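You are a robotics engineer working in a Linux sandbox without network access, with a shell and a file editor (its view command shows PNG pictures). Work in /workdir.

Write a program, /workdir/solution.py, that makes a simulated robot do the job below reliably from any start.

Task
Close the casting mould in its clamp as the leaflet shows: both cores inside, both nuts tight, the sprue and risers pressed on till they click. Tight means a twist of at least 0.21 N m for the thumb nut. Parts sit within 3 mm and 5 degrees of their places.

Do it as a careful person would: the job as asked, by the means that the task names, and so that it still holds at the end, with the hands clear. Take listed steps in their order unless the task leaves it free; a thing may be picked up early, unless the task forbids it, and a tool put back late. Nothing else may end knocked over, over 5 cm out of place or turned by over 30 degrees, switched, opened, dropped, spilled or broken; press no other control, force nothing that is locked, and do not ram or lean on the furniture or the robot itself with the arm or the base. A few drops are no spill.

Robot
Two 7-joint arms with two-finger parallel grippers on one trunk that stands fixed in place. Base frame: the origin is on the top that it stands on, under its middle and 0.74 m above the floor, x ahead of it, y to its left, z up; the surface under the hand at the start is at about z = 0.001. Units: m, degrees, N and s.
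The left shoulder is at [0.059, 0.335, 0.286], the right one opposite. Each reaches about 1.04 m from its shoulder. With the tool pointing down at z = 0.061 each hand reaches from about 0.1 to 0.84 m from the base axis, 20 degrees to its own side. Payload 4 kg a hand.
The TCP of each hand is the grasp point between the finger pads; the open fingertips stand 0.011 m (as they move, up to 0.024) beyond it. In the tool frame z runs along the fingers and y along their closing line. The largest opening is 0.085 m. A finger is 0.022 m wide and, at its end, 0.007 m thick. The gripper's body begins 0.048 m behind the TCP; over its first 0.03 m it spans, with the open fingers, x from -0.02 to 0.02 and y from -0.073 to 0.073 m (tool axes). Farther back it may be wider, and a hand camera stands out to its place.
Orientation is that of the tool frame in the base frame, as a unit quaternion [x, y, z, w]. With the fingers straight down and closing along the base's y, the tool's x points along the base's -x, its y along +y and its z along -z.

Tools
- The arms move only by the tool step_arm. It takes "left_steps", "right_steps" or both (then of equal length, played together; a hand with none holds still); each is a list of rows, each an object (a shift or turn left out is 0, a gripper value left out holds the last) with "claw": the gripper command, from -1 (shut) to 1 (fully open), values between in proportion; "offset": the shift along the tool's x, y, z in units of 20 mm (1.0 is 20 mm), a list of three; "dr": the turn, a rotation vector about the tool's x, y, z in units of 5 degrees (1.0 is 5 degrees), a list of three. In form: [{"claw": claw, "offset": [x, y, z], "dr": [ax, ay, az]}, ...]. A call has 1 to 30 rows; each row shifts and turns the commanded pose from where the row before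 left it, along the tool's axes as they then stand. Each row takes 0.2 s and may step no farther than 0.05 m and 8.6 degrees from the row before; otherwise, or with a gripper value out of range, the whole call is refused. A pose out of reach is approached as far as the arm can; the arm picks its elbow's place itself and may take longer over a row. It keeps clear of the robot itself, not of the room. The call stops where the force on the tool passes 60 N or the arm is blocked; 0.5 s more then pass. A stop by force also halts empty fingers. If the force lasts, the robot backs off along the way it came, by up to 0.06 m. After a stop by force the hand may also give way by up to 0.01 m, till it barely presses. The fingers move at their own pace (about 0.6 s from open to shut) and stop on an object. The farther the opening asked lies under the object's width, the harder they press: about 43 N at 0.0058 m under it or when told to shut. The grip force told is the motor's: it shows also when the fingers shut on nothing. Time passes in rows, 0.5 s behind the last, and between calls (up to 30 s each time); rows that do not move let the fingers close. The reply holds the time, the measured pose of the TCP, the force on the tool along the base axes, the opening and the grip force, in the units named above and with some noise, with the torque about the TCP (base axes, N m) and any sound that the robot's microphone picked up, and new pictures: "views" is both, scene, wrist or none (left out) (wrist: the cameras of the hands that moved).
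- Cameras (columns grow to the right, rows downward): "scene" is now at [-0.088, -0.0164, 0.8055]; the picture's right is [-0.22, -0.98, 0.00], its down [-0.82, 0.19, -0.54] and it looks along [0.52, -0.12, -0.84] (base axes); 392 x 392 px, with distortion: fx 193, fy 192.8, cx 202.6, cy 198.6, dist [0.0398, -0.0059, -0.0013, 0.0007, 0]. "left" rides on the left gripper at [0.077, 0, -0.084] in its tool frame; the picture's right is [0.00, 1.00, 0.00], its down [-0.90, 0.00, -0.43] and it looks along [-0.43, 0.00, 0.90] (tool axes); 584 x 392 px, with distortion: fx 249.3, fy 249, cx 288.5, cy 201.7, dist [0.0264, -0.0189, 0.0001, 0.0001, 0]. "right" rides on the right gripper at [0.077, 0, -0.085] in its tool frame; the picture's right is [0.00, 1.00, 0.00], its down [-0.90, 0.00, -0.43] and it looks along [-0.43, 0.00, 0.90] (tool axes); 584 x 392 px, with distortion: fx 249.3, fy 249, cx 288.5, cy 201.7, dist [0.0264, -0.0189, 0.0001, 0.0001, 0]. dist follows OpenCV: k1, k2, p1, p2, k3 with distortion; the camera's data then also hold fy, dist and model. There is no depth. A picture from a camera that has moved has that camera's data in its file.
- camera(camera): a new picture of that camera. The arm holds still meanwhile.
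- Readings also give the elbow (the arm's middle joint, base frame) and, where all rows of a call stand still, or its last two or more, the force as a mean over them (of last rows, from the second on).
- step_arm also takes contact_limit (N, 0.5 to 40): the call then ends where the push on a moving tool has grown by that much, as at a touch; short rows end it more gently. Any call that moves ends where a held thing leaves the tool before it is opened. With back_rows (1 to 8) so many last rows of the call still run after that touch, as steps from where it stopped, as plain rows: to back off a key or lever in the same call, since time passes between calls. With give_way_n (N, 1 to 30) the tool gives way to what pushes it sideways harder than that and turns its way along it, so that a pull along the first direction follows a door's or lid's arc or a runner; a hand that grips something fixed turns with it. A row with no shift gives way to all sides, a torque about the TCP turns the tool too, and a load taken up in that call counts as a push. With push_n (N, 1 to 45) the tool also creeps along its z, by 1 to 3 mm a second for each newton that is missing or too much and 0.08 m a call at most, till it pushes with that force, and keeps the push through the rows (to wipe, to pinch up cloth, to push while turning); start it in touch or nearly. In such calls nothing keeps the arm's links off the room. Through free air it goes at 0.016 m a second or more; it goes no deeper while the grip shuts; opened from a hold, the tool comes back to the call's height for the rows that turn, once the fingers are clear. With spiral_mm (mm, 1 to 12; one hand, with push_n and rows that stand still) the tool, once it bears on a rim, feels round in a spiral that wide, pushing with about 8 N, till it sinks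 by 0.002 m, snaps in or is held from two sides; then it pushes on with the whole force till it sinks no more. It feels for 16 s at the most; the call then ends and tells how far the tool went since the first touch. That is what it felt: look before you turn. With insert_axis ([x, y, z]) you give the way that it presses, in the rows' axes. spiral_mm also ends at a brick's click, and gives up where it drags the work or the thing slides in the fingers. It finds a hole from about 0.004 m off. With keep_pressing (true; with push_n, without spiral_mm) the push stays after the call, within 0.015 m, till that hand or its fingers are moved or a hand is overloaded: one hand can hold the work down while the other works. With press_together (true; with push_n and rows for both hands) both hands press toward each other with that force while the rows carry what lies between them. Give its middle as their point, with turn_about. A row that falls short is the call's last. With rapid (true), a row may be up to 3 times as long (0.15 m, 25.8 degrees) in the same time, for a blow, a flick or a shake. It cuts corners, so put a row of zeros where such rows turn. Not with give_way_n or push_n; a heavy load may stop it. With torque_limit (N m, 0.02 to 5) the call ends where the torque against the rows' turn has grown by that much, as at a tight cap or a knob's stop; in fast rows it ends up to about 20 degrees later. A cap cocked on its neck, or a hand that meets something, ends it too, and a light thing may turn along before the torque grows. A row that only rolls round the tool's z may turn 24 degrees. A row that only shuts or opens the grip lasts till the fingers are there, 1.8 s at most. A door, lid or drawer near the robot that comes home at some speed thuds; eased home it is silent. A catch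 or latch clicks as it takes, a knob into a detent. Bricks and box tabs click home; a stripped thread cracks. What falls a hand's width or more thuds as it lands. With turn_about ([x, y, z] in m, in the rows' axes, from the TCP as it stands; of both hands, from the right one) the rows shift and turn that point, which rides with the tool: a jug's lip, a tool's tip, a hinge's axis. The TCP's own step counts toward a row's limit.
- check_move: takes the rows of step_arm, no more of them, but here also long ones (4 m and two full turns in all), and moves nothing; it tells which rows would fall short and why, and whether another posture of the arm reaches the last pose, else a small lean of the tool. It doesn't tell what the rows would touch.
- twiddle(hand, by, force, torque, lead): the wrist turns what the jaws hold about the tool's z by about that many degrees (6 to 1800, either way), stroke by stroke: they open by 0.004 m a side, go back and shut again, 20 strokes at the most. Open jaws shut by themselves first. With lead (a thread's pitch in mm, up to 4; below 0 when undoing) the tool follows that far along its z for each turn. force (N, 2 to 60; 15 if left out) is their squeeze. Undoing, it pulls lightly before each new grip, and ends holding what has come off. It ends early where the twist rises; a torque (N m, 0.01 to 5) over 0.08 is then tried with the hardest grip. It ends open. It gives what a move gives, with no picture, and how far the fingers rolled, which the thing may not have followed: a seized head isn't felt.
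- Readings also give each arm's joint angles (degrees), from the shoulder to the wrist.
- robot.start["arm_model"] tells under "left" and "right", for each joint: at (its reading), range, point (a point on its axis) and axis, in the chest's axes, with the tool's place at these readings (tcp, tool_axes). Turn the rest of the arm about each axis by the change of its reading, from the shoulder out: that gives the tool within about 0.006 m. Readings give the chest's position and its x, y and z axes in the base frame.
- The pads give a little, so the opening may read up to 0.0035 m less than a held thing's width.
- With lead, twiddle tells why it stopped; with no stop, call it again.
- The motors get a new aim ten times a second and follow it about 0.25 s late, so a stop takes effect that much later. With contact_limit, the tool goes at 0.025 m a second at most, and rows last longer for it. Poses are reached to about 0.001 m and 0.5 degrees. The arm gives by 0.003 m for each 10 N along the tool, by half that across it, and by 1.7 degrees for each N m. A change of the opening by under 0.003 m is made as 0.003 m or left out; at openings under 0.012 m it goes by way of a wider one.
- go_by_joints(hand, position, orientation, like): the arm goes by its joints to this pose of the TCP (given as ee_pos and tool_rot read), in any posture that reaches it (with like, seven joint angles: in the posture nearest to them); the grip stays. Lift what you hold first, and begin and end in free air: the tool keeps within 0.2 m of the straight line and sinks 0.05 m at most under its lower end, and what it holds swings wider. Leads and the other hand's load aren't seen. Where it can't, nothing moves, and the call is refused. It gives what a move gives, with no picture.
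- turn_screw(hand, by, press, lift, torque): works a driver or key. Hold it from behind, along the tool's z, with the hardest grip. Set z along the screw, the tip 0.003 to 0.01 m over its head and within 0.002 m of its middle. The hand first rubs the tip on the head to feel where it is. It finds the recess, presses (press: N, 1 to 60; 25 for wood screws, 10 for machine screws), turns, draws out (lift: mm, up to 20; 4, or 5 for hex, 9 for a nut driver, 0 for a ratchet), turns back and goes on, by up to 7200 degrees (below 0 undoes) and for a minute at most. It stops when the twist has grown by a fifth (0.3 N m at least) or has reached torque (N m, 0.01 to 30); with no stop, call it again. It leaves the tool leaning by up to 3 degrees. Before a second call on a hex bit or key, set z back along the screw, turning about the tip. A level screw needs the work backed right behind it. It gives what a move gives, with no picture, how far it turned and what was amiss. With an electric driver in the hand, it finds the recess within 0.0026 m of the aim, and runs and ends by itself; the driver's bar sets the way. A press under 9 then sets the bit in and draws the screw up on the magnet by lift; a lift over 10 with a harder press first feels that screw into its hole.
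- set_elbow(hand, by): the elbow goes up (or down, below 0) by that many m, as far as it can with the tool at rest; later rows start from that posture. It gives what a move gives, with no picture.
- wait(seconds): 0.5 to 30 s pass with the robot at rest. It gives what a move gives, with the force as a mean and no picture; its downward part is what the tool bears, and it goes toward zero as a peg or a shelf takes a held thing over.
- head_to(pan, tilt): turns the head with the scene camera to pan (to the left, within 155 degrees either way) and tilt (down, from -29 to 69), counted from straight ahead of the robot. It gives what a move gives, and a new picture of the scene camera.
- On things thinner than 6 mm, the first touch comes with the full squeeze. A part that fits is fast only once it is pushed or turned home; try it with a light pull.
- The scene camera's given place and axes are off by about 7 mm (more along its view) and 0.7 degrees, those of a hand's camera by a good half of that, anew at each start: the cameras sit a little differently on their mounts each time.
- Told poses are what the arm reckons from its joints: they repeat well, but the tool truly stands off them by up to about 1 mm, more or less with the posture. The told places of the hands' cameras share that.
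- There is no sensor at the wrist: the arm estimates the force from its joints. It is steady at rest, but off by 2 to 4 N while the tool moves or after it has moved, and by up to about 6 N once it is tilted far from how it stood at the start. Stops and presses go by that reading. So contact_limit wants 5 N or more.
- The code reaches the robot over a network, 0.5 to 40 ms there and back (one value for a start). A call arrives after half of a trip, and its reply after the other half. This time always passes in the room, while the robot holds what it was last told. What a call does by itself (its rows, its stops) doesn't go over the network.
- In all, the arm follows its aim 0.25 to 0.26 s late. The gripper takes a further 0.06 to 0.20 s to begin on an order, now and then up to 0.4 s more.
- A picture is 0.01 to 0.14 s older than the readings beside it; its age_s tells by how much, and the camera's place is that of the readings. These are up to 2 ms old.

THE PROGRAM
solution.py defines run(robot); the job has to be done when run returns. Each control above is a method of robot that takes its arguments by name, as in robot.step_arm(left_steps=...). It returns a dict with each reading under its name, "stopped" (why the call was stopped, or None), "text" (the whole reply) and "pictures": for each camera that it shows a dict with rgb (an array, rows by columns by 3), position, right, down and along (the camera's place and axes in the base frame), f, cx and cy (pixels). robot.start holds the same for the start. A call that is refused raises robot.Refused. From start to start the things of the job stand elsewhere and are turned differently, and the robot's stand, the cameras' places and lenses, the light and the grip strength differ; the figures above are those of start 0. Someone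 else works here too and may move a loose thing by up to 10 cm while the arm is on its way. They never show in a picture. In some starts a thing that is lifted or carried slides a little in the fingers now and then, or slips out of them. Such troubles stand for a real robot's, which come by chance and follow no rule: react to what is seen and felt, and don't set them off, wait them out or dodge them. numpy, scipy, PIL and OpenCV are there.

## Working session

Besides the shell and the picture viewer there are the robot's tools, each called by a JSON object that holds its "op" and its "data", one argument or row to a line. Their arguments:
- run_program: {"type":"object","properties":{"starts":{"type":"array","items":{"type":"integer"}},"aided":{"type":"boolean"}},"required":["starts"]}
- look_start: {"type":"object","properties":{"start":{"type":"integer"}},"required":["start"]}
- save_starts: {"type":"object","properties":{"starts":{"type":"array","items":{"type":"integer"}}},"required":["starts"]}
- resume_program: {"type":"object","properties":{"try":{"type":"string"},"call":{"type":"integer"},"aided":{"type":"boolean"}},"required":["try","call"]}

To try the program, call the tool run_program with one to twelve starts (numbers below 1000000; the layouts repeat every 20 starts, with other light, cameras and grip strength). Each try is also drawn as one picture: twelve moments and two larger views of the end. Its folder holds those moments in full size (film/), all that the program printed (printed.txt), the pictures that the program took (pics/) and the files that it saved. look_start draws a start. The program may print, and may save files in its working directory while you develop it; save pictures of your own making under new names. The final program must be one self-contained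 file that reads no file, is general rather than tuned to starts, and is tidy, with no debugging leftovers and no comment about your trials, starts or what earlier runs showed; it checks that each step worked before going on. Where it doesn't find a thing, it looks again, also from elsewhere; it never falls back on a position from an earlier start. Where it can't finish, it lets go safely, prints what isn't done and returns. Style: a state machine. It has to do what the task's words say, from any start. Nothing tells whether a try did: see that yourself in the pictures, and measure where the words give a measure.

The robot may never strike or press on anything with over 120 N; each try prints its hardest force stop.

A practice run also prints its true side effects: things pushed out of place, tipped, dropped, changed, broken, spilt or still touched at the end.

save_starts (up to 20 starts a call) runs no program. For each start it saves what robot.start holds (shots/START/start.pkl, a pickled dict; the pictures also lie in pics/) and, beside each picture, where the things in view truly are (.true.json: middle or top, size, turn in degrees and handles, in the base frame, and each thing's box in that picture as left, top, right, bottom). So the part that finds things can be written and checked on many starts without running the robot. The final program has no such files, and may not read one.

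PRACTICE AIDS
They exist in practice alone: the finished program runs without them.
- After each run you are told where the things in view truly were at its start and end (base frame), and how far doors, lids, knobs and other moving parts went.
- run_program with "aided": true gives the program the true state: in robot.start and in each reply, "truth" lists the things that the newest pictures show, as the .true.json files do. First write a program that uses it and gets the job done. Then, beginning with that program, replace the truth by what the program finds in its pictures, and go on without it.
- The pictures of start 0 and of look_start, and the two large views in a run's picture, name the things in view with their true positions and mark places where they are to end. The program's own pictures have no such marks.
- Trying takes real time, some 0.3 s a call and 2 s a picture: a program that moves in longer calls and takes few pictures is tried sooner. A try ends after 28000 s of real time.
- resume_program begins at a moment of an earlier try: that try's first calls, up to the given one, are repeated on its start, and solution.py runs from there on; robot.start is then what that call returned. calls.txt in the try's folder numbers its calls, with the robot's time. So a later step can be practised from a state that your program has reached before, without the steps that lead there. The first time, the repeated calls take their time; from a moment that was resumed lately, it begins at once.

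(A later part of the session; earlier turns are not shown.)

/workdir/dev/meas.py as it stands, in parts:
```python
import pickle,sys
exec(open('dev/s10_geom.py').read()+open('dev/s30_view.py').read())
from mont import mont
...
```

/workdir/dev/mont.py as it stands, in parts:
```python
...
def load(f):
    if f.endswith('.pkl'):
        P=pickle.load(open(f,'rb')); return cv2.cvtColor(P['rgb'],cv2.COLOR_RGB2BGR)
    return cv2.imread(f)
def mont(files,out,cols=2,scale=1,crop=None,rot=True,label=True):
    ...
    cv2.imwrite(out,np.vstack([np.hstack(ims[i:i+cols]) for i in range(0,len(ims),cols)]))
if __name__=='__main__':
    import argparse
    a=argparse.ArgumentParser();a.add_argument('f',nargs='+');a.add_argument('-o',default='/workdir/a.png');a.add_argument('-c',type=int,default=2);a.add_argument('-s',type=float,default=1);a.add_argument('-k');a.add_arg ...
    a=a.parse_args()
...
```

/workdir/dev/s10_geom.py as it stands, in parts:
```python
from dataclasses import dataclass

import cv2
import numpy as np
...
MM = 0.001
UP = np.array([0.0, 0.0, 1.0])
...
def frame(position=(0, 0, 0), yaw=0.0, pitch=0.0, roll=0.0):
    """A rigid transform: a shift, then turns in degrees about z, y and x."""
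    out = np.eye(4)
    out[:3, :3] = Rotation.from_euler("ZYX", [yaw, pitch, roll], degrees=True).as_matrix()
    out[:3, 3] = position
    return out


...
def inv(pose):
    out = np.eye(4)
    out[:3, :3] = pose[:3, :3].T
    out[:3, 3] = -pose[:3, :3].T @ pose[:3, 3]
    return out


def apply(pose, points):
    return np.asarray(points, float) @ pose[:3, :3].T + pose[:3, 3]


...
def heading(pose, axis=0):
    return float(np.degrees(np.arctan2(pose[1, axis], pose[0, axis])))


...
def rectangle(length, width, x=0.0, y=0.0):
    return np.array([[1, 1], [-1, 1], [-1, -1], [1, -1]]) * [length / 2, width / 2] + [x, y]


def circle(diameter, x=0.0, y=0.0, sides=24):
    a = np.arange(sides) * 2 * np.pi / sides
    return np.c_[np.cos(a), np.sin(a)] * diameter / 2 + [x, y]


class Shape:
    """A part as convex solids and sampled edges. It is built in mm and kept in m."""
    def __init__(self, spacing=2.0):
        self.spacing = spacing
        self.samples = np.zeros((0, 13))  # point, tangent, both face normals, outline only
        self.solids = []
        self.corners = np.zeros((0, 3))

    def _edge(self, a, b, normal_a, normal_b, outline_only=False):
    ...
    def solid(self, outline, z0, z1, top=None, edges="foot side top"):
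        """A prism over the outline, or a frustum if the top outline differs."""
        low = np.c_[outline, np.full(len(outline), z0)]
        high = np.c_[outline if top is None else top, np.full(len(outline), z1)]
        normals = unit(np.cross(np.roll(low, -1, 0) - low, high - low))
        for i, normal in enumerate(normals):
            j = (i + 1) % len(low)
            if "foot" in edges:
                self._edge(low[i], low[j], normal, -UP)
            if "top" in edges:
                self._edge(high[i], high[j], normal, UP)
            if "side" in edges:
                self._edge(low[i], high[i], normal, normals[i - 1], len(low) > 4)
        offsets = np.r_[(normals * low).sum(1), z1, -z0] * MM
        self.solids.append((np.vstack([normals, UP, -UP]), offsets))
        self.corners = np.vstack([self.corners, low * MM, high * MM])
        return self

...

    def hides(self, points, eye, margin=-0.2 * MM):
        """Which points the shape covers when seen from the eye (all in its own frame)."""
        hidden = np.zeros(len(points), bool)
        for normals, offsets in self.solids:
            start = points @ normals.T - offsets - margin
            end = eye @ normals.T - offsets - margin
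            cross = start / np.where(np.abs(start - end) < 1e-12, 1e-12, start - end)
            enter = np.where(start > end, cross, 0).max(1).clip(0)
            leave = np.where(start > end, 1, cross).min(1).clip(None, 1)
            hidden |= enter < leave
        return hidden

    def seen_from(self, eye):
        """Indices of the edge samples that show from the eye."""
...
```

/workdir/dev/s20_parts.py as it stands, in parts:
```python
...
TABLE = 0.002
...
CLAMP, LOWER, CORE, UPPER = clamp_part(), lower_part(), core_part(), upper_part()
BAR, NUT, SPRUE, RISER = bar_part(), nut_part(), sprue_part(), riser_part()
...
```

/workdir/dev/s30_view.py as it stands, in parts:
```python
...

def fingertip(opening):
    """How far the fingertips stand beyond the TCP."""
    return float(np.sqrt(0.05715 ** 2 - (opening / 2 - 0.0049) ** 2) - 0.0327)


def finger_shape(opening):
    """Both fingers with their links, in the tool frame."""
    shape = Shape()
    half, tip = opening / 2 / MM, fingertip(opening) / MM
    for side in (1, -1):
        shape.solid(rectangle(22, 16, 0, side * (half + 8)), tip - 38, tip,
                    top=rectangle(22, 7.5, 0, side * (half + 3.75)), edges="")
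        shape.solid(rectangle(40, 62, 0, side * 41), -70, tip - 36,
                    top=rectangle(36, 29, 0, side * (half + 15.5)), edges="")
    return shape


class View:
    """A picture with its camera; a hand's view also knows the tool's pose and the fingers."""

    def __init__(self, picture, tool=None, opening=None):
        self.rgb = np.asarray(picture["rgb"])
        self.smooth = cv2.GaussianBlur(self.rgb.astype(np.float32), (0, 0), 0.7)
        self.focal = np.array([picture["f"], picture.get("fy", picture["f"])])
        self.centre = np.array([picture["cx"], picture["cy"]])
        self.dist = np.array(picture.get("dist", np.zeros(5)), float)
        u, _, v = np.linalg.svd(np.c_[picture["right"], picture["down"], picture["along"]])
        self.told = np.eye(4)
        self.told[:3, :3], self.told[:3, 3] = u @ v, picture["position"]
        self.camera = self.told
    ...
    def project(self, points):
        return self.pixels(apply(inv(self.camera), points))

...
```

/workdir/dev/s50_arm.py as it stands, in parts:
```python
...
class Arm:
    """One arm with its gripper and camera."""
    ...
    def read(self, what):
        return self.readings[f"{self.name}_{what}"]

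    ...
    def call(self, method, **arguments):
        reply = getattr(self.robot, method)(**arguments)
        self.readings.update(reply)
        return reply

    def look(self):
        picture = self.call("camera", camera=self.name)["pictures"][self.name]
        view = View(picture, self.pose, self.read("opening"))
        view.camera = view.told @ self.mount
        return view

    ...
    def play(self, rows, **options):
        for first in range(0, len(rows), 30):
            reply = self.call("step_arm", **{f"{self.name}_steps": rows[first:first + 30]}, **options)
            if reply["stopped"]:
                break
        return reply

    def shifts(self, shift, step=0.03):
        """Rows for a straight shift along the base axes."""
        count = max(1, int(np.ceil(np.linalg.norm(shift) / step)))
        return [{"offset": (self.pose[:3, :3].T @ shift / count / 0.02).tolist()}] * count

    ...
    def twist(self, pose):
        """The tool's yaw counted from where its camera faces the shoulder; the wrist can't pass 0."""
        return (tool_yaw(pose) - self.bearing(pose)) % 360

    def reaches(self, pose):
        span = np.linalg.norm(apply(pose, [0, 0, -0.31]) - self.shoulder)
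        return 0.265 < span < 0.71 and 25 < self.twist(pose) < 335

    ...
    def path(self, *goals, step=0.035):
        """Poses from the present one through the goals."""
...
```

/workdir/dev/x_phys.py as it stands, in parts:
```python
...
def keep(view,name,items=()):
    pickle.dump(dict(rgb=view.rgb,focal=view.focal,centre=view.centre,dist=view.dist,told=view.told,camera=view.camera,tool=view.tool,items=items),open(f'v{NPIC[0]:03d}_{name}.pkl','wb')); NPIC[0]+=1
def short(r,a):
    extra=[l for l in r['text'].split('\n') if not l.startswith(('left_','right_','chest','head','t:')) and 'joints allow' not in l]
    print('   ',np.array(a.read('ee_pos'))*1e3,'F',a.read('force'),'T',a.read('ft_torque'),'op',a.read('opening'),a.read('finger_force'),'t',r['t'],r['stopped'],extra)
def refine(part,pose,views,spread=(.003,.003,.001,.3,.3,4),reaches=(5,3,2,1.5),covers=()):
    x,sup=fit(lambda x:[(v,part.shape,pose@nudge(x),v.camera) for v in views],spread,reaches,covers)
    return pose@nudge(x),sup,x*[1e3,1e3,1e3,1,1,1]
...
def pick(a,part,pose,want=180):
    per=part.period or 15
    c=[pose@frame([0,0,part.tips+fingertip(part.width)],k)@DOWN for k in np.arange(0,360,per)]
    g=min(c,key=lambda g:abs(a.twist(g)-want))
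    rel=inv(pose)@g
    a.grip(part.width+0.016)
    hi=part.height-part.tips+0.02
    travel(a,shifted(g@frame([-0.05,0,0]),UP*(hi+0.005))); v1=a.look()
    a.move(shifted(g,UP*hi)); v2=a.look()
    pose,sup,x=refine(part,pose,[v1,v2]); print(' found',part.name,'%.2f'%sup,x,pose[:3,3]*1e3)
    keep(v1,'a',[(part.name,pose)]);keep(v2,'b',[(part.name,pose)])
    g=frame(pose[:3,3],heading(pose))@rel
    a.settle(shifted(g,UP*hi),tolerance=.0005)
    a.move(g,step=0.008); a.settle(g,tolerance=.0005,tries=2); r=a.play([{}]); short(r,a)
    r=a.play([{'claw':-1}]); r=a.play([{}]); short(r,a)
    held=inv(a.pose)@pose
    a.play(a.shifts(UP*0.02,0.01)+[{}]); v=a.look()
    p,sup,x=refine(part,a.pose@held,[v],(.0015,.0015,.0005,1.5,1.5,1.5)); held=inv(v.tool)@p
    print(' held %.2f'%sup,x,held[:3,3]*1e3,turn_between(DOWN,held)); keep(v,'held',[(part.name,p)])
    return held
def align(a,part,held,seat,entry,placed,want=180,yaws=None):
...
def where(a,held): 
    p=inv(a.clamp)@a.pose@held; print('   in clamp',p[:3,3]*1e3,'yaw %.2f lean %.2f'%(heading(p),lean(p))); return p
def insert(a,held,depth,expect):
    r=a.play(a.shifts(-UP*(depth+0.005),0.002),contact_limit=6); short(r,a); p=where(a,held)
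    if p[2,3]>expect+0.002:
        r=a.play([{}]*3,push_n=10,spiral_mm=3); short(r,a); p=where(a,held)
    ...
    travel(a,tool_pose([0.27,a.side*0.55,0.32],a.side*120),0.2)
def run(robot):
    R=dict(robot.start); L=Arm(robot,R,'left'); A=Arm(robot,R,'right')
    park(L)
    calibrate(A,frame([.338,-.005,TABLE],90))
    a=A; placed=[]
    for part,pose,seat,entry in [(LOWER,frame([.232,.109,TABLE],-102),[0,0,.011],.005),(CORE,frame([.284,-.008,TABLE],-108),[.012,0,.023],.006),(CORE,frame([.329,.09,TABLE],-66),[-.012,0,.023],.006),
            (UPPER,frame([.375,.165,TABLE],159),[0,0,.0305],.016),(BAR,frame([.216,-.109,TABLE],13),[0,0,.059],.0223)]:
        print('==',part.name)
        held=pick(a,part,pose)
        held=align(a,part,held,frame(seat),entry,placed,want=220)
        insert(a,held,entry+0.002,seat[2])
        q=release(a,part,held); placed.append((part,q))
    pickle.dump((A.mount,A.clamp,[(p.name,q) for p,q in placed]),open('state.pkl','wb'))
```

{"op": "run_program", "data": {
  "starts": [0],
  "aided": true
}}

```text
start 0: the program crashed; ended at 84 s after 64 calls; force stops 0; side effects: none; picture: runs/006_start0/film.png
truly, at the start (base frame, m): lower mould half middle [0.232, 0.109, 0.014], turned -102.0 degrees; window core middle [0.329, 0.09, 0.014], turned -66.0 degrees; window core middle [0.284, -0.008, 0.014], turned -108.0 degrees; upper mould half middle [0.375, 0.165, 0.016], turned 159.0 degrees; clamp bar middle [0.216, -0.109, 0.011], turned 13.0 degrees; thumb nut middle [0.235, -0.205, 0.01], turned 119.0 degrees; vent riser middle [0.224, 0.021, 0.009], turned -132.0 degrees; thumb nut middle [0.433, -0.127, 0.01], turned -89.0 degrees; vent riser middle [0.419, -0.052, 0.009], turned 176.0 degrees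; pouring sprue middle [0.383, -0.233, 0.017], turned -103.0 degrees; mould leaflet middle [0.592, -0.005, 0.133], turned -90.0 degrees; model coal wagon middle [0.368, 0.325, 0.016], turned -94.0 degrees; model railway signal middle [0.443, 0.349, 0.028], turned -90.0 degrees; loft floor middle [0.393, -0.346, 0.019], turned -87.0 degrees; sluice gate middle [0.298, -0.326, 0.022], turned -94.0 degrees; short stone wall middle [0.228, -0.301, 0.026], turned 0.0 degrees
truly, at the end (base frame, m): lower mould half middle [0.338, -0.005, 0.024], turned -90.0 degrees; window core middle [0.329, 0.09, 0.014], turned -66.0 degrees; window core middle [0.337, 0.008, 0.036], turned -90.0 degrees; upper mould half middle [0.375, 0.165, 0.016], turned 159.0 degrees; clamp bar middle [0.216, -0.109, 0.011], turned 13.0 degrees; thumb nut middle [0.235, -0.205, 0.01], turned 119.0 degrees; vent riser middle [0.224, 0.021, 0.009], turned -132.0 degrees; thumb nut middle [0.433, -0.127, 0.01], turned -89.0 degrees; vent riser middle [0.419, -0.052, 0.009], turned 176.0 degrees; pouring sprue middle [0.383, -0.233, 0.017], turned -103.0 degrees; model coal wagon middle [0.368, 0.325, 0.016], turned -94.0 degrees; mould leaflet middle [0.592, -0.005, 0.133], turned -90.0 degrees; model railway signal middle [0.443, 0.349, 0.028], turned -90.0 degrees; long brick parapet middle [0.3, 0.37, 0.011], turned -90.0 degrees; long brick parapet middle [0.258, 0.37, 0.011], turned -89.0 degrees; railway track middle [0.203, 0.375, 0.008], turned -91.0 degrees
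d): the force on the tool changed by as much as was asked; the commanded pose now lies on the row's line, as far along as the tool got ["stopped in row 5 (right hand): the force on the tool changed by as much as was asked; the commanded pose now lies on the row's line, as far along as the tool got"]
   in clamp [-0.41 -0.57 12.3 ] yaw 179.98 lean 0.07
    [337.4  -3.8  47.4] F [-0.5, 1.1, -0.8] T [-0.22, -0.01, 0.1] op 0.062 0.0 t 49.3 None []
 placed 0.96 [-0.14 -0.2   9.9 ] yaw 179.79 lean 0.23
== core
 found core 0.94 [-0.12  0.55 -0.13  0.05 -0.11  0.12] [284.56  -8.06   1.87]
    [285.2  -8.3  41.2] F [-0.3, -3.4, 8.3] T [-0.28, 0.01, 0.09] op 0.0295 0.8 t 60.5 None []
    [285.4  -7.1  41. ] F [0.2, -0.7, 8.1] T [-0.23, 0.04, -0.25] op 0.0132 42.7 t 62.4 None []
 held 0.92 [ 0.67 -0.02  0.02 -0.26 -1.22  0.17] [-1.88 -0.47 39.1 ] [-0.12 -1.4  -0.21]
 held 0.93 [-0.03  0.42  0.03 -0.24 -0.34  0.2 ] [-1.85 -0.05 39.07] [-0.37 -1.73 -0.02]
   sees clamp 0.86 [-0.06 -0.22 -0.11  0.03  0.   -0.04]
   sees lower mould half 0.97 [-0.22  0.35  0.16 -0.    0.    0.11]
   settled [-0.11  0.01 -0.31] [-0.13  0.03  0.1 ]
    [337.7   7.9  62.7] F [0.7, 1.6, 1.8] T [-0.54, 0.26, -0.06] op 0.0132 43.1 t 70.8 stopped in row 7 (right hand): the force on the tool changed by as much as was asked; the commanded pose now lies on the row's line, as far along as the tool got ["stopped in row 7 (right hand): the force on the tool changed by as much as was asked; the commanded pose now lies on the row's line, as far along as the tool got"]
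   in clamp [12.26  0.37 21.59] yaw -179.89 lean 0.21
    [337.7   7.9  62.7] F [0.7, 1.5, 0.7] T [-0.53, 0.23, -0.04] op 0.0248 0.0 t 72.8 None []
 placed 0.97 [11.93  0.9  21.29] yaw -179.93 lean 1.73
== core
 found core 1.00 [ 0.06  0.33 -0.28 -0.11 -0.01  0.62] [329.33  90.08   1.72]
Traceback (most recent call last):
  File "solution.py", line 574, in run
    held=pick(a,part,pose)
  File "solution.py", line 524, in pick
    a.move(g,step=0.008); a.settle(g,tolerance=.0005,tries=2); r=a.play([{}]); short(r,a)
    ~~~~~~^^^^^^^^^^^^^^
  File "solution.py", line 464, in move
    raise Trouble(f"the {self.name} arm fell short of its goal ({reply['stopped']})")
<run_path>.Trouble: the right arm fell short of its goal (None)
```

```bash
cd /workdir; head -22 runs/006_start0/printed.txt | cut -c1-170; cat > dev/show.py <<'E'
import pickle,sys,glob
sys.path.insert(0,'/workdir/dev')
exec(''.join(open(f'/workdir/dev/{f}.py').read() for f in ('s10_geom','s20_parts','s30_view')))
from mont import mont
PARTS={p.name:p for p in (CLAMP,LOWER,CORE,UPPER,BAR,NUT,SPRUE,RISER)}
def loadv(f):
    d=pickle.load(open(f,'rb')); t=d['told']
    v=View(dict(rgb=d['rgb'],f=d['focal'][0],fy=d['focal'][1],cx=d['centre'][0],cy=d['centre'][1],dist=d['dist'],right=t[:3,0],down=t[:3,1],along=t[:3,2],position=t[:3,3]),d['tool'],d.get('opening',0.05))
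    v.camera=d['camera']; v.items=d['items']; v.name=f.split('/')[-1][:-4]; return v
def overlay(v,items,size=380,pad=14,full=False,marks=True):
    P=[]
    for n,pose in items:
        sh=PARTS[n].shape; P.append(v.project(apply(pose,sh.samples[sh.seen_from(apply(inv(pose),v.eye)),:3])))
    if full or not P: x0,y0,x1,y1=0,0,*v.rgb.shape[1::-1]
    else:
        x0,y0=np.maximum(P[0].min(0)-pad,0).astype(int);x1,y1=(P[0].max(0)+pad).astype(int)
    im=v.rgb[y0:y1,x0:x1,::-1]
    if im.size==0: return np.zeros((size,size,3),np.uint8)
    s=size/max(im.shape[:2]); im=cv2.resize(im,None,fx=s,fy=s,interpolation=cv2.INTER_CUBIC)
    if marks:
      for i,px in enumerate(P):
        for p in px[::1 if s>2 else 2]: cv2.circle(im,tuple(np.round(((p-[x0,y0]+.5)*s-.5)*16).astype(int)),10,(255,255,0) if i==0 else (0,255,0),-1,cv2.LINE_AA,4)
    im=cv2.rotate(im,cv2.ROTATE_180); cv2.putText(im,getattr(v,'name',''),(3,14),0,0.45,(0,255,255),1); return im
if __name__=='__main__':
    import argparse
    a=argparse.ArgumentParser();a.add_argument('f',nargs='+');a.add_argument('-o',default='/workdir/a.png');a.add_argument('-c',type=int,default=4);a.add_argument('-s',type=int,default=340);a.add_argument('-p',type=int,default=20);a.add_argument('-F',action='store_true');a.add_argument('-n',action='store_true')
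    a=a.parse_args(); vs=[loadv(f) for f in a.f]
    mont([overlay(v,v.items,a.s,a.p,a.F,not a.n) for v in vs],a.o,a.c,rot=False)
E
python3 dev/show.py runs/006_start0/v00[2-47-9]*.pkl runs/006_start0/v01*.pkl -p 30
```

```text
calib right 0.899977445602417 [ 1.19 -1.5   1.71] [ 0.02 -0.16 -0.17] [338.1  -5.    2. ] 89.8815785066875
== lower mould half
 found lower mould half 0.99 [ 0.24  0.94  0.12 -0.04 -0.07 -0.57] [232.87 108.56   2.12]
    [232.9 108.8  32.6] F [0.7, 0.4, 0.1] T [-0.27, 0.17, -0.09] op 0.0665 0.0 t 34.4 None []
    [232.8 109.2  33.1] F [0.9, 1.2, 2.2] T [-0.38, 0.2, -0.17] op 0.048 41.7 t 36.7 None []
 held 0.78 [ 0.56 -0.08 -1.08 -0.12 -1.   -0.24] [-1.24  0.32 32.06] [ 0.19 -1.2   0.11]
 held 0.85 [ 0.78 -0.15 -0.91 -0.32 -0.52 -0.24] [-2.03  0.18 32.95] [-0.13 -1.72 -0.14]
   sees clamp 0.88 [-0.13 -0.19  0.01  0.03  0.07 -0.04]
   settled [-0.07  0.05 -0.09] [-0.06  0.18  0.14]
    [338.4  -4.4  47.3] F [-0.2, 0.6, -0.3] T [-0.17, -0.05, 0.04] op 0.048 40.8 t 47.7 stopped in row 5 (right hand): the force on the tool changed by as much as was ask
   in clamp [-0.41 -0.57 12.3 ] yaw 179.98 lean 0.07
    [337.4  -3.8  47.4] F [-0.5, 1.1, -0.8] T [-0.22, -0.01, 0.1] op 0.062 0.0 t 49.3 None []
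 placed 0.96 [-0.14 -0.2   9.9 ] yaw 179.79 lean 0.23
== core
 found core 0.94 [-0.12  0.55 -0.13  0.05 -0.11  0.12] [284.56  -8.06   1.87]
    [285.2  -8.3  41.2] F [-0.3, -3.4, 8.3] T [-0.28, 0.01, 0.09] op 0.0295 0.8 t 60.5 None []
    [285.4  -7.1  41. ] F [0.2, -0.7, 8.1] T [-0.23, 0.04, -0.25] op 0.0132 42.7 t 62.4 None []
 held 0.92 [ 0.67 -0.02  0.02 -0.26 -1.22  0.17] [-1.88 -0.47 39.1 ] [-0.12 -1.4  -0.21]
 held 0.93 [-0.03  0.42  0.03 -0.24 -0.34  0.2 ] [-1.85 -0.05 39.07] [-0.37 -1.73 -0.02]
   sees clamp 0.86 [-0.06 -0.22 -0.11  0.03  0.   -0.04]
   sees lower mould half 0.97 [-0.22  0.35  0.16 -0.    0.    0.11]
   settled [-0.11  0.01 -0.31] [-0.13  0.03  0.1 ]
```

View /workdir/a.png

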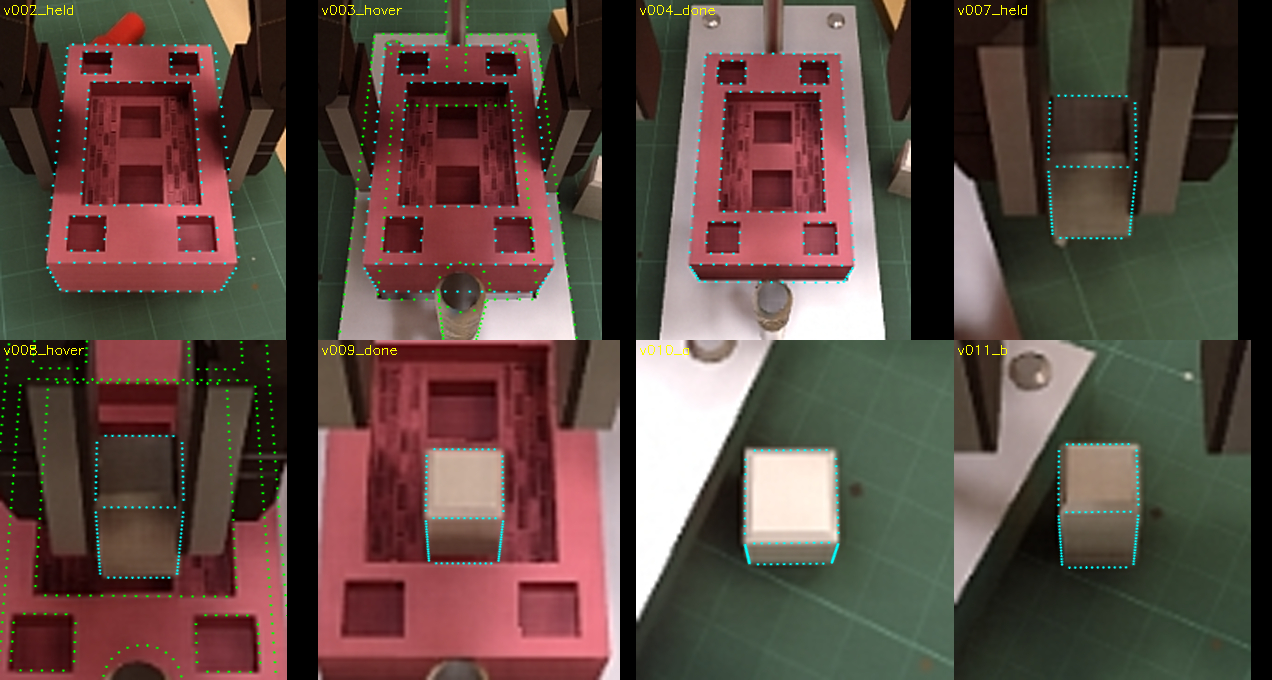

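```bash
cd /workdir; python3 - <<'E'
import re
s=open('dev/s10_geom.py').read()
s=s.replace("""        self.corners = np.zeros((0, 3))
""","""        self.hulls = []                   # the corners of each solid
        self.wire = np.zeros((0, 3))      # points along all edges of the solids
""")
s=s.replace("""        self.corners = np.vstack([self.corners, low * MM, high * MM])
""","""        self.hulls.append(np.vstack([low, high]) * MM)
        for a, b in ((low, high), (low, np.roll(low, 1, 0)), (high, np.roll(high, 1, 0))):
            count = int(np.linalg.norm(b - a, axis=1).max() / 3 / self.spacing) + 2
            self.wire = np.vstack([self.wire, np.linspace(a, b, count).reshape(-1, 3) * MM])
""")
s=s.replace('''    def hides(self''','''    def distance(self, points):
        """At least how far the nearest of the points is from the shape."""
        return min((points @ normals.T - offsets).max(1).min() for normals, offsets in self.solids)

    def hides(self''')
s+='''

def gap(shape_a, pose_a, shape_b, pose_b):
    """At least how far two shapes are apart; below zero they overlap."""
    a_in_b = inv(pose_b) @ pose_a
    return min(shape_b.distance(apply(a_in_b, shape_a.wire)),
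               shape_a.distance(apply(inv(a_in_b), np.vstack(shape_b.hulls))))
'''
open('dev/s10_geom.py','w').write(s)
s=open('dev/s20_parts.py').read()
s+='''

def fingertip(opening):
    """How far the fingertips stand beyond the TCP."""
    return float(np.sqrt(0.05715 ** 2 - (opening / 2 - 0.0049) ** 2) - 0.0327)


@lru_cache(maxsize=None)
def finger_shape(opening):
    """Both fingers with their links, in the tool frame."""
    shape = Shape(1.0)
    half, tip = opening / 2 / MM, fingertip(opening) / MM
    for side in (1, -1):
        shape.solid(rectangle(22, 16, 0, side * (half + 8)), tip - 38, tip,
                    top=rectangle(22, 7.5, 0, side * (half + 3.75)), edges="")
        shape.solid(rectangle(40, 62, 0, side * 41), -70, tip - 36,
                    top=rectangle(38, 29, 0, side * (half + 15.5)), edges="")
    return shape


def hand_shape():
    """The wrist, the gripper's body and the cameras, in the tool frame."""
    shape = Shape(4.0).solid(circle(98, sides=8), -350, -78, edges="")
    shape.solid(rectangle(68, 28, 68), -115, -79, edges="").solid(rectangle(30, 40, -44), -115, -78, edges="")
    return shape.solid(rectangle(52, 96, 60), -170, -133, edges="")


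HAND = hand_shape()
'''
open('dev/s20_parts.py','w').write(s)
s=open('dev/s30_view.py').read()
a=s.index('def fingertip');b=s.index('class View')
s=s[:a]+s[b:]
s=s.replace('finger_shape(opening)','finger_shape(round(opening, 3))')
open('dev/s30_view.py','w').write(s)
s=open('dev/s10_geom.py').read().replace('from dataclasses import dataclass\n','from dataclasses import dataclass\nfrom functools import lru_cache\n')
open('dev/s10_geom.py','w').write(s)

s=open('dev/x_phys.py').read()
s=s.replace("""    g=min(c,key=lambda g:abs(a.twist(g)-want))
    rel""","""    g=min(c,key=lambda g:abs(a.twist(g)-want)-1e5*min(.005,gap(finger_shape(part.width+0.014),g,CLAMP.shape,a.clamp),gap(HAND,g,CLAMP.shape,a.clamp))+1e3*(not a.reaches(g))+1e3*(apply(g,[.1,0,-.1])[0]>.49))
    rel""").replace("part.width+0.016","part.width+0.014")
s=s.replace("""    r=a.play([{'claw':-1}]); r=a.play([{}]); short(r,a)
""","""    def chk(n):
        v=a.look(); p,sup,x=refine(part,pose,[v],(.0015,.0015,.0005,1.5,1.5,1.5)); print(' ',n,'%.2f'%sup,x); keep(v,n,[(part.name,p)])
    chk('open')
    r=a.play([{'claw':-1}]); r=a.play([{}]); short(r,a)
    chk('shut')
""")
s=s.replace("[0,0,.011],.005","[0,0,.010],.006").replace(",0,.023],.006",",0,.022],.006").replace(".0305],.016",".0295],.016").replace("[0,0,.059],.0223","[0,0,.058],.0233")
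s=s.replace("extra=[l for","extra=[l[:150] for").replace("r['stopped'],extra","extra")
open('dev/x_phys.py','w').write(s)
E
cat dev/s10_geom.py dev/s20_parts.py dev/s30_view.py dev/s50_arm.py dev/x_phys.py > solution.py; python3 -c "import solution"
```

```text
(no output)
```

{"op": "run_program", "data": {
  "starts": [0],
  "aided": true
}}

```text
start 0: the program ran to its end; ended at 217 s after 153 calls; force stops 0; side effects: none; picture: runs/007_start0/film.png
truly, at the start (base frame, m): lower mould half middle [0.232, 0.109, 0.014], turned -102.0 degrees; window core middle [0.329, 0.09, 0.014], turned -66.0 degrees; window core middle [0.284, -0.008, 0.014], turned -108.0 degrees; upper mould half middle [0.375, 0.165, 0.016], turned 159.0 degrees; clamp bar middle [0.216, -0.109, 0.011], turned 13.0 degrees; thumb nut middle [0.235, -0.205, 0.01], turned 119.0 degrees; vent riser middle [0.224, 0.021, 0.009], turned -132.0 degrees; thumb nut middle [0.433, -0.127, 0.01], turned -89.0 degrees; vent riser middle [0.419, -0.052, 0.009], turned 176.0 degrees; pouring sprue middle [0.383, -0.233, 0.017], turned -103.0 degrees; mould leaflet middle [0.592, -0.005, 0.133], turned -90.0 degrees; model coal wagon middle [0.368, 0.325, 0.016], turned -94.0 degrees; model railway signal middle [0.443, 0.349, 0.028], turned -90.0 degrees; loft floor middle [0.393, -0.346, 0.019], turned -87.0 degrees; sluice gate middle [0.298, -0.326, 0.022], turned -94.0 degrees; short stone wall middle [0.228, -0.301, 0.026], turned 0.0 degrees
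truly, at the end (base frame, m): lower mould half middle [0.338, -0.005, 0.024], turned -91.0 degrees; window core middle [0.338, -0.017, 0.036], turned -91.0 degrees; window core middle [0.338, 0.007, 0.036], turned -1.0 degrees; upper mould half middle [0.338, -0.005, 0.046], turned -91.0 degrees; clamp bar middle [0.338, -0.004, 0.069], turned 90.0 degrees; thumb nut middle [0.235, -0.205, 0.01], turned 119.0 degrees; vent riser middle [0.224, 0.021, 0.009], turned -132.0 degrees; thumb nut middle [0.433, -0.127, 0.01], turned -89.0 degrees; vent riser middle [0.419, -0.052, 0.009], turned 176.0 degrees; pouring sprue middle [0.383, -0.233, 0.017], turned -103.0 degrees; mould leaflet middle [0.592, -0.005, 0.133], turned -90.0 degrees; viaduct deck middle [0.213, 0.635, 0.013], turned -90.0 degrees; scenic river base middle [0.343, 0.635, 0.01], turned -90.0 degrees; short stone wall middle [0.228, -0.301, 0.026], turned 0.0 degrees; model steam engine middle [0.368, 0.425, 0.022], turned -85.0 degrees; sluice gate middle [0.298, -0.326, 0.022], turned -94.0 degrees

 held 0.63 [ 0.11 -0.18  0.01 -0.1  -0.32 -0.16] [-0.17  0.11 32.35] [-0.1  -0.13  0.08]
 held 0.67 [-0.2  -0.02  0.16 -0.08  0.02 -0.04] [ 0.03  0.09 32.19] [-0.17 -0.11  0.04]
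   sees clamp 0.80 [-0.21  0.    0.11  0.01  0.01 -0.02]
   sees lower mould half 1.00 [-0.01  0.07 -0.08  0.   -0.   -0.09]
   sees core 0.00 [0. 0. 0. 0. 0. 0.]
   sees core 0.00 [0. 0. 0. 0. 0. 0.]
   settled [0.09 0.14 0.51] [-0.01  0.11 -0.13]
    [338.4  -4.1  72.8] F [0.9, 1.2, -0.8] T [-0.48, 0.03, -0.03] op 0.048 41.9 t 172.2 ["stopped in row 8 (right hand): the force on the tool changed by as much as was asked; the commanded pose now lies on the row's line, as far along as t"]
   in clamp [ 0.84 -0.38 38.61] yaw 179.87 lean 0.11
    [339.3  -4.7  64.1] F [-1.2, 0.1, 0.1] T [-0.25, 0.02, -0.09] op 0.05 42.5 t 182.3 ['the right tool went since the first touch: [0.001, -0.0006, -0.0029]', 'stopped in row 3 (right hand): it sank and bears again, or is held from two sides; the commanded pose is now the measured one']
   in clamp [ 0.16 -0.38 29.92] yaw 179.15 lean 1.65
    [339.3  -4.7  64. ] F [-0.2, 0.8, -1.1] T [-0.26, 0.04, -0.12] op 0.0625 0.1 t 183.9 []
 placed 0.93 [-0.25 -0.07 31.16] yaw 178.90 lean 1.49
== clamp bar
 found clamp bar 0.88 [ 0.26 -0.06 -0.63 -0.01  0.09 -0.37] [ 216.27 -109.      1.37]
    [ 216.2 -109.3   26.3] F [0.3, 0.9, -0.5] T [-0.39, 0.2, 0.05] op 0.0545 0.0 t 197.7 []
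  open 0.86 [-0.05  0.38  0.09  0.35  0.16 -0.07]
    [ 216.3 -109.5   26.6] F [0.0, 0.9, 0.5] T [-0.29, 0.03, -0.16] op 0.04 42.7 t 200.0 []
  shut 0.83 [ 0.11 -0.36  0.31 -0.07  0.25 -0.06]
 held 0.82 [-0.37 -0.37  0.22 -0.04  0.24 -0.19] [-0.3  -0.08 25.01] [ -0.53  -0.26 179.69]
 held 0.81 [ 0.64 -0.65  0.45 -0.14 -0.17  0.03] [ 0.34  0.58 24.56] [ -0.27  -0.47 179.73]
   sees clamp 1.00 [ 0.02  0.21  0.32  0.   -0.   -0.15]
   sees lower mould half 0.00 [0. 0. 0. 0. 0. 0.]
   sees core 0.00 [0. 0. 0. 0. 0. 0.]
   sees core 0.00 [0. 0. 0. 0. 0. 0.]
   sees upper mould half 0.00 [0. 0. 0. 0. 0. 0.]
   settled [-0.13 -0.18  0.24] [-0.19  0.01  0.13]
    [337.5  -4.2  84.6] F [-0.7, 0.5, 1.9] T [-0.21, -0.04, 0.07] op 0.04 42.8 t 213.8 ["stopped in row 16 (right hand): the force on the tool changed by as much as was asked; the commanded pose now lies on the row's line, as far along as "]
   in clamp [ 1.15  0.37 58.04] yaw 0.13 lean 0.28
    [337.4  -4.7  84.1] F [-0.5, 1.2, -0.1] T [-0.28, -0.12, 0.07] op 0.0515 0.1 t 215.4 []
 placed 0.85 [ 0.8   0.61 57.53] yaw 0.15 lean 0.34
```

```bash
cd /workdir; cat runs/007_start0/printed.txt | cut -c1-200 | sed 's/ (right hand): the force on the tool.*//' | head -70
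```

```text
calib right 0.9019111394882202 [ 1.15 -1.14  1.69] [ 0.13 -0.14 -0.04] [338.19  -4.91   2.  ] 89.76418704706673
== lower mould half
 found lower mould half 1.00 [ 0.18  0.83  0.04 -0.04 -0.11 -0.68] [232.77 108.65   2.04]
    [232.8 108.7  32. ] F [0.9, 1.8, -0.5] T [-0.35, 0.28, -0.07] op 0.064 0.0 t 38.1 []
  open 0.93 [-0.27  0.14  0.3   0.04  0.17 -0.01]
    [232.9 109.   32.5] F [0.3, 0.9, 3.8] T [-0.5, 0.16, -0.17] op 0.0475 42.3 t 40.5 []
  shut 0.73 [ 0.63 -0.16 -0.84 -0.05 -0.52 -0.01]
 held 0.75 [ 0.79 -0.41 -0.86 -0.36 -0.59 -0.22] [-1.38 -0.48 31.31] [-0.44 -1.11 -0.3 ]
 held 0.77 [ 0.65  0.53 -0.77 -0.19 -0.44 -0.4 ] [-2.05  0.04 32.07] [-0.63 -1.55 -0.71]
   sees clamp 0.87 [-0.32 -0.24  0.42 -0.01 -0.06 -0.02]
   settled [-0.55  0.19 -0.  ] [-0.31  0.25  0.17]
    [337.9  -3.8  47.8] F [1.1, 0.4, 0.1] T [-0.24, 0.29, 0.03] op 0.0475 41.9 t 53.0 ["stopped in row 5
   in clamp [-0.07  0.01 13.69] yaw -179.98 lean 0.22
    [336.9  -4.9  42.5] F [0.7, 1.5, 0.2] T [-0.46, 0.19, -0.08] op 0.0475 42.2 t 66.3 ['the right tool went since the first touch: [-0.0008, -0.0011, -0.0051]', 'stopped in row 3 (right hand): it san
   in clamp [-1.99  1.18  8.43] yaw -179.98 lean 1.57
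    [336.9  -4.9  42.6] F [0.5, 1.2, 0.3] T [-0.42, 0.17, -0.06] op 0.062 0.0 t 67.9 []
 placed 0.94 [-0.17  0.49  9.97] yaw 179.97 lean 0.03
== core
 found core 0.66 [ 0.57  0.23 -0.34 -0.03 -0.03 -0.4 ] [284.04  -8.62   1.66]
    [283.9  -8.7  39.1] F [0.5, 1.3, -0.4] T [-0.41, 0.1, -0.14] op 0.0272 0.1 t 81.3 []
  open 0.60 [-0.54 -0.3   0.13 -0.68 -0.15 -0.  ]
    [283.9  -8.7  39.1] F [0.4, 1.2, -0.1] T [-0.4, 0.06, -0.15] op 0.0127 43.1 t 83.0 []
  shut 0.56 [-0.01 -0.42  0.02 -0.04  0.05  0.08]
 held 0.83 [ 0.08 -1.02 -0.07 -1.04 -0.02 -0.05] [-0.9  -0.05 37.51] [-0.8  -0.87 89.49]
 held 0.99 [-0.    0.21 -0.   -0.25  0.09  0.12] [-0.69 -0.05 37.51] [-1.07 -1.   89.61]
   sees clamp 0.87 [-0.34  0.16  0.    0.   -0.02 -0.02]
   sees lower mould half 1.00 [ 0.3  -0.06  0.14  0.    0.01 -0.03]
   settled [ 0.26  0.62 -0.22] [ 0.04 -0.06 -0.31]
    [338.4   7.6  66.9] F [-0.8, 1.2, 1.4] T [-0.4, -0.1, -0.08] op 0.0127 42.5 t 96.8 ["stopped in row 4
   in clamp [12.83 -0.15 27.38] yaw -90.31 lean 0.23
    [338.7   5.9  60.8] F [-0.3, 0.4, 2.1] T [-0.21, 0.0, 0.0] op 0.0127 43.0 t 103.1 ['the right tool went since the first touch: [0.0002, -0.0019, -0.0059]', 'stopped in row 3 (right hand): it sank 
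   in clamp [10.33 -0.41 21.28] yaw -90.15 lean 0.99
    [338.7   5.9  60.8] F [-0.1, 0.3, 0.5] T [-0.21, 0.02, -0.02] op 0.0248 0.1 t 105.2 []
 placed 0.98 [11.16 -0.38 22.32] yaw -89.93 lean 1.48
== core
 found core 0.99 [ 0.23  0.76 -0.6   0.01 -0.05  0.15] [329.78  90.1    1.4 ]
    [329.8  90.3  41.4] F [-0.4, -3.9, 13.2] T [-0.45, 0.4, -0.02] op 0.0285 2.6 t 120.4 []
  open 0.90 [ 0.35 -0.49  0.01 -0.23 -0.86  0.27]
    [327.2  90.   42.2] F [-5.8, -4.5, 16.4] T [-0.51, 0.15, -0.04] op 0.0132 42.2 t 122.3 []
  shut 0.44 [ 0.52 -1.21  0.11  0.32  1.15  0.19]
 held 0.83 [ 0.75 -1.14  0.02  1.12 -0.54 -0.42] [-1.67  1.32 40.77] [ 1.23 -0.54 -0.61]
 held 0.71 [-0.65  0.07 -0.05 -0.13 -0.14 -0.  ] [-1.03  1.4  40.83] [ 1.09 -0.67 -0.61]
   sees clamp 0.85 [-0.09 -0.06  0.03  0.06  0.02 -0.07]
   sees lower mould half 1.00 [ 0.33  0.96  0.26 -0.01  0.   -0.02]
   sees core 1.00 [ 0.27 -0.18  0.14  0.   -0.   -0.01]
   settled [-0.29  0.3   0.44] [ 0.04  0.11 -0.05]
    [337.5 -16.1  68.8] F [-1.0, 1.1, -0.6] T [-0.38, -0.03, -0.09] op 0.0132 42.2 t 134.4 ["stopped in row 5
   in clamp [-11.8   -0.01  25.94] yaw 179.95 lean 0.11
    [336.4 -17.8  63.6] F [2.3, -0.2, -1.0] T [-0.07, 0.19, -0.14] op 0.0127 43.2 t 142.6 ['the right tool went since the first touch: [-0.0012, -0.0013, 0.0002]', 'stopped in row 3 (right hand): it s
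   in clamp [-12.87  -0.01  20.77] yaw 179.78 lean 1.76
    [336.1 -17.8  63.5] F [1.0, -0.1, -1.1] T [-0.07, 0.25, -0.14] op 0.0248 0.1 t 144.5 []
 placed 0.83 [-11.86   0.17  21.43] yaw -179.87 lean 0.94
== upper mould half
 found upper mould half 1.00 [ 0.1   0.19  0.44  0.    0.19 -0.66] [374.84 164.86   2.44]
    [374.9 165.   34.4] F [-0.5, 0.9, -0.1] T [-0.24, -0.04, -0.1] op 0.0635 0.2 t 162.1 []
  open 1.00 [ 0.03 -0.07 -0.1   0.13 -0.21  0.03]
    [375.  165.1  34.8] F [-0.2, 1.3, 1.2] T [-0.35, 0.07, -0.07] op 0.048 42.1 t 164.4 []
  shut 0.67 [ 0.21 -0.   -0.36  1.03 -0.44  1.32]
 held 0.63 [ 0.11 -0.18  0.01 -0.1  -0.32 -0.16] [-0.17  0.11 32.35] [-0.1  -0.13  0.08]
 held 0.67 [-0.2  -0.02  0.16 -0.08  0.02 -0.04] [ 0.03  0.09 32.19] [-0.17 -0.11  0.04]
   sees clamp 0.80 [-0.21  0.    0.11  0.01  0.01 -0.02]
   sees lower mould half 1.00 [-0.01  0.07 -0.08  0.   -0.   -0.09]
   sees core 0.00 [0. 0. 0. 0. 0. 0.]
   sees core 0.00 [0. 0. 0. 0. 0. 0.]
   settled [0.09 0.14 0.51] [-0.01  0.11 -0.13]
    [338.4  -4.1  72.8] F [0.9, 1.2, -0.8] T [-0.48, 0.03, -0.03] op 0.048 41.9 t 172.2 ["stopped in row 8
   in clamp [ 0.84 -0.38 38.61] yaw 179.87 lean 0.11
    [339.3  -4.7  64.1] F [-1.2, 0.1, 0.1] T [-0.25, 0.02, -0.09] op 0.05 42.5 t 182.3 ['the right tool went since the first touch: [0.001, -0.0006, -0.0029]', 'stopped in row 3 (right hand): it sank 
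   in clamp [ 0.16 -0.38 29.92] yaw 179.15 lean 1.65
    [339.3  -4.7  64. ] F [-0.2, 0.8, -1.1] T [-0.26, 0.04, -0.12] op 0.0625 0.1 t 183.9 []
```

```bash
cd /workdir; ls runs/007_start0/*.pkl | xargs -n1 basename | tr '\n' ' '; R=runs/007_start0; python3 dev/show.py $R/v002* $R/v003* $R/v02[34]* $R/v027* $R/v033* -p 14 -c 3 -s 500
```

```text
state.pkl v000_a.pkl v001_b.pkl v002_open.pkl v003_shut.pkl v004_held.pkl v005_hover.pkl v006_done.pkl v007_a.pkl v008_b.pkl v009_open.pkl v010_shut.pkl v011_held.pkl v012_hover.pkl v013_done.pkl v014_a.pkl v015_b.pkl v016_open.pkl v017_shut.pkl v018_held.pkl v019_hover.pkl v020_done.pkl v021_a.pkl v022_b.pkl v023_open.pkl v024_shut.pkl v025_held.pkl v026_hover.pkl v027_done.pkl v028_a.pkl v029_b.pkl v030_open.pkl v031_shut.pkl v032_held.pkl v033_hover.pkl v034_done.pkl 
```

View /workdir/a.png

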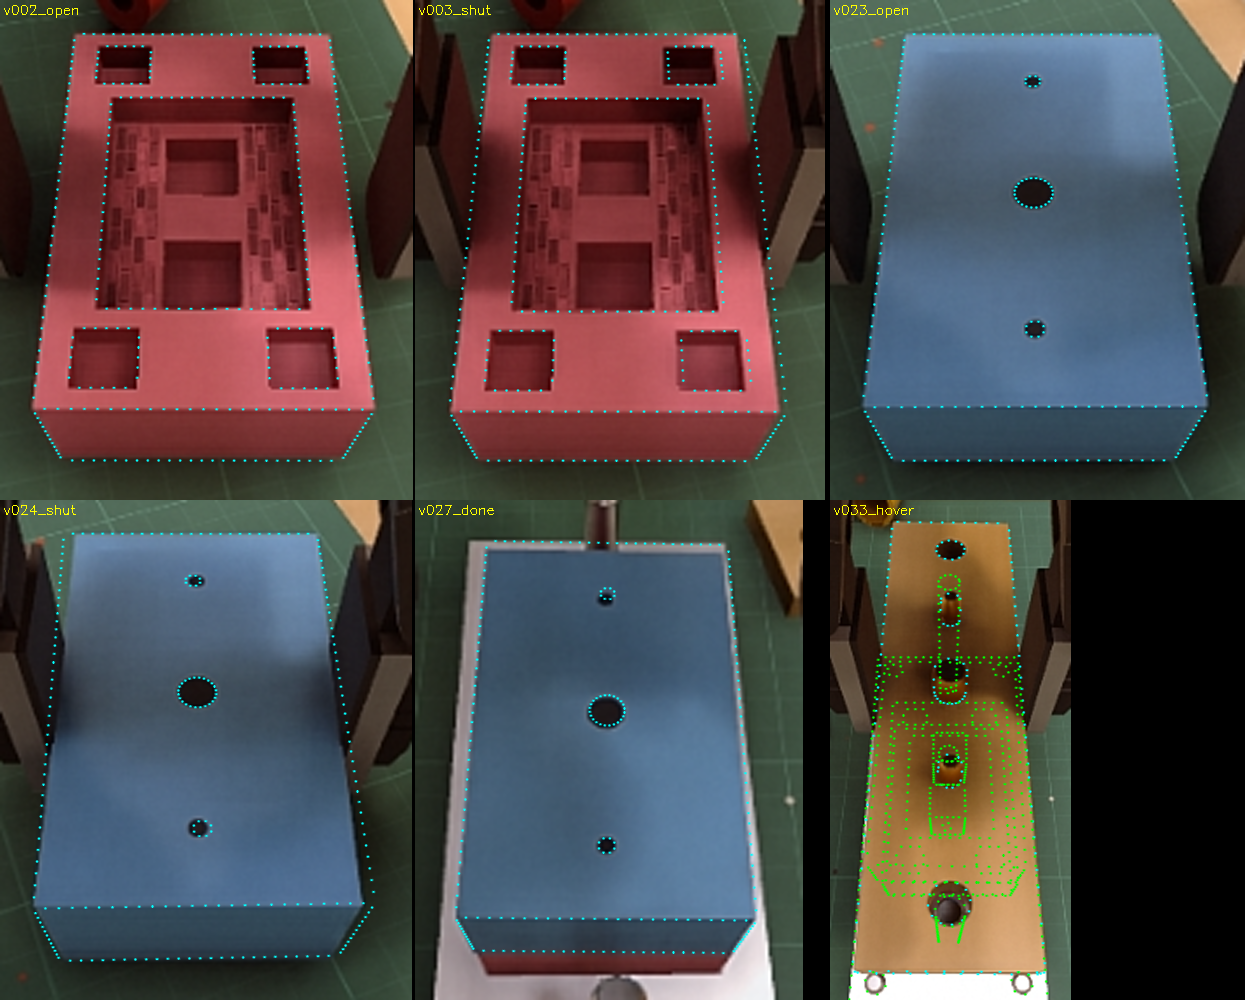

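```bash
cd /workdir; python3 - <<'E'
s=open('dev/x_phys.py').read()
s=s[:s.index('def run(robot)')]
s=s.replace("    chk('open')\n","").replace("    chk('shut')\n","")
s+='''
def run(robot):
    R=dict(robot.start); print(list(R)); R.setdefault('arm_model',pickle.load(open('/workdir/shots/0/start.pkl','rb'))['arm_model'])
    L=Arm(robot,R,'left'); a=Arm(robot,R,'right')
    a.mount,a.clamp,pl=pickle.load(open('/workdir/runs/007_start0/state.pkl','rb'))
    placed=[(BAR,pl[-1][1])]
    for pose,x in ((frame([.433,-.127,TABLE],-89-15),-.058),):
        held=pick(a,NUT,pose)
        held=align(a,NUT,held,frame([x,0,.068]),.0133,placed,want=220)
        r=a.play(a.shifts(-UP*0.008,0.002),contact_limit=6); short(r,a); p=where(a,held)
        r=a.play([{}]*3,push_n=6); short(r,a); p=where(a,held)
        keep(a.look(),'on',[(NUT.name,a.pose@held)])
        for i in range(8):
            r=a.call('twiddle',hand='right',by=[360,360,720,720,720,720,720,720][i],lead=1.25,torque=0.3,force=20); short(r,a); print(r['text'].split('\\n')[-1][:300]); 
            v=a.look(); best=None
            for yaw in (0,10,20):
                p,sup,x=refine(NUT,frame((a.pose@held)[:3,3],yaw),[v],(.001,.001,.002,.5,.5,10))
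                if best is None or sup>best[0]: best=(sup,p)
            q=inv(a.clamp)@best[1]; print('  nut %.2f'%best[0],q[:3,3]*1e3,heading(q)); keep(v,'tw',[(NUT.name,best[1])]); where(a,held)
            if 'twist' in (r['stopped'] or '') and 'no ' not in r['stopped']: break
'''
open('dev/x_phys.py','w').write(s)
E
sed -i 's/extra=\[l\[:150\] for/extra=[l[:250] for/' dev/x_phys.py
cat dev/s10_geom.py dev/s20_parts.py dev/s30_view.py dev/s50_arm.py dev/x_phys.py > solution.py; python3 -c "import solution"; tail -2 runs/007_start0/calls.txt
```

```text
152 216.9 s step_arm
153 216.9 s camera
```

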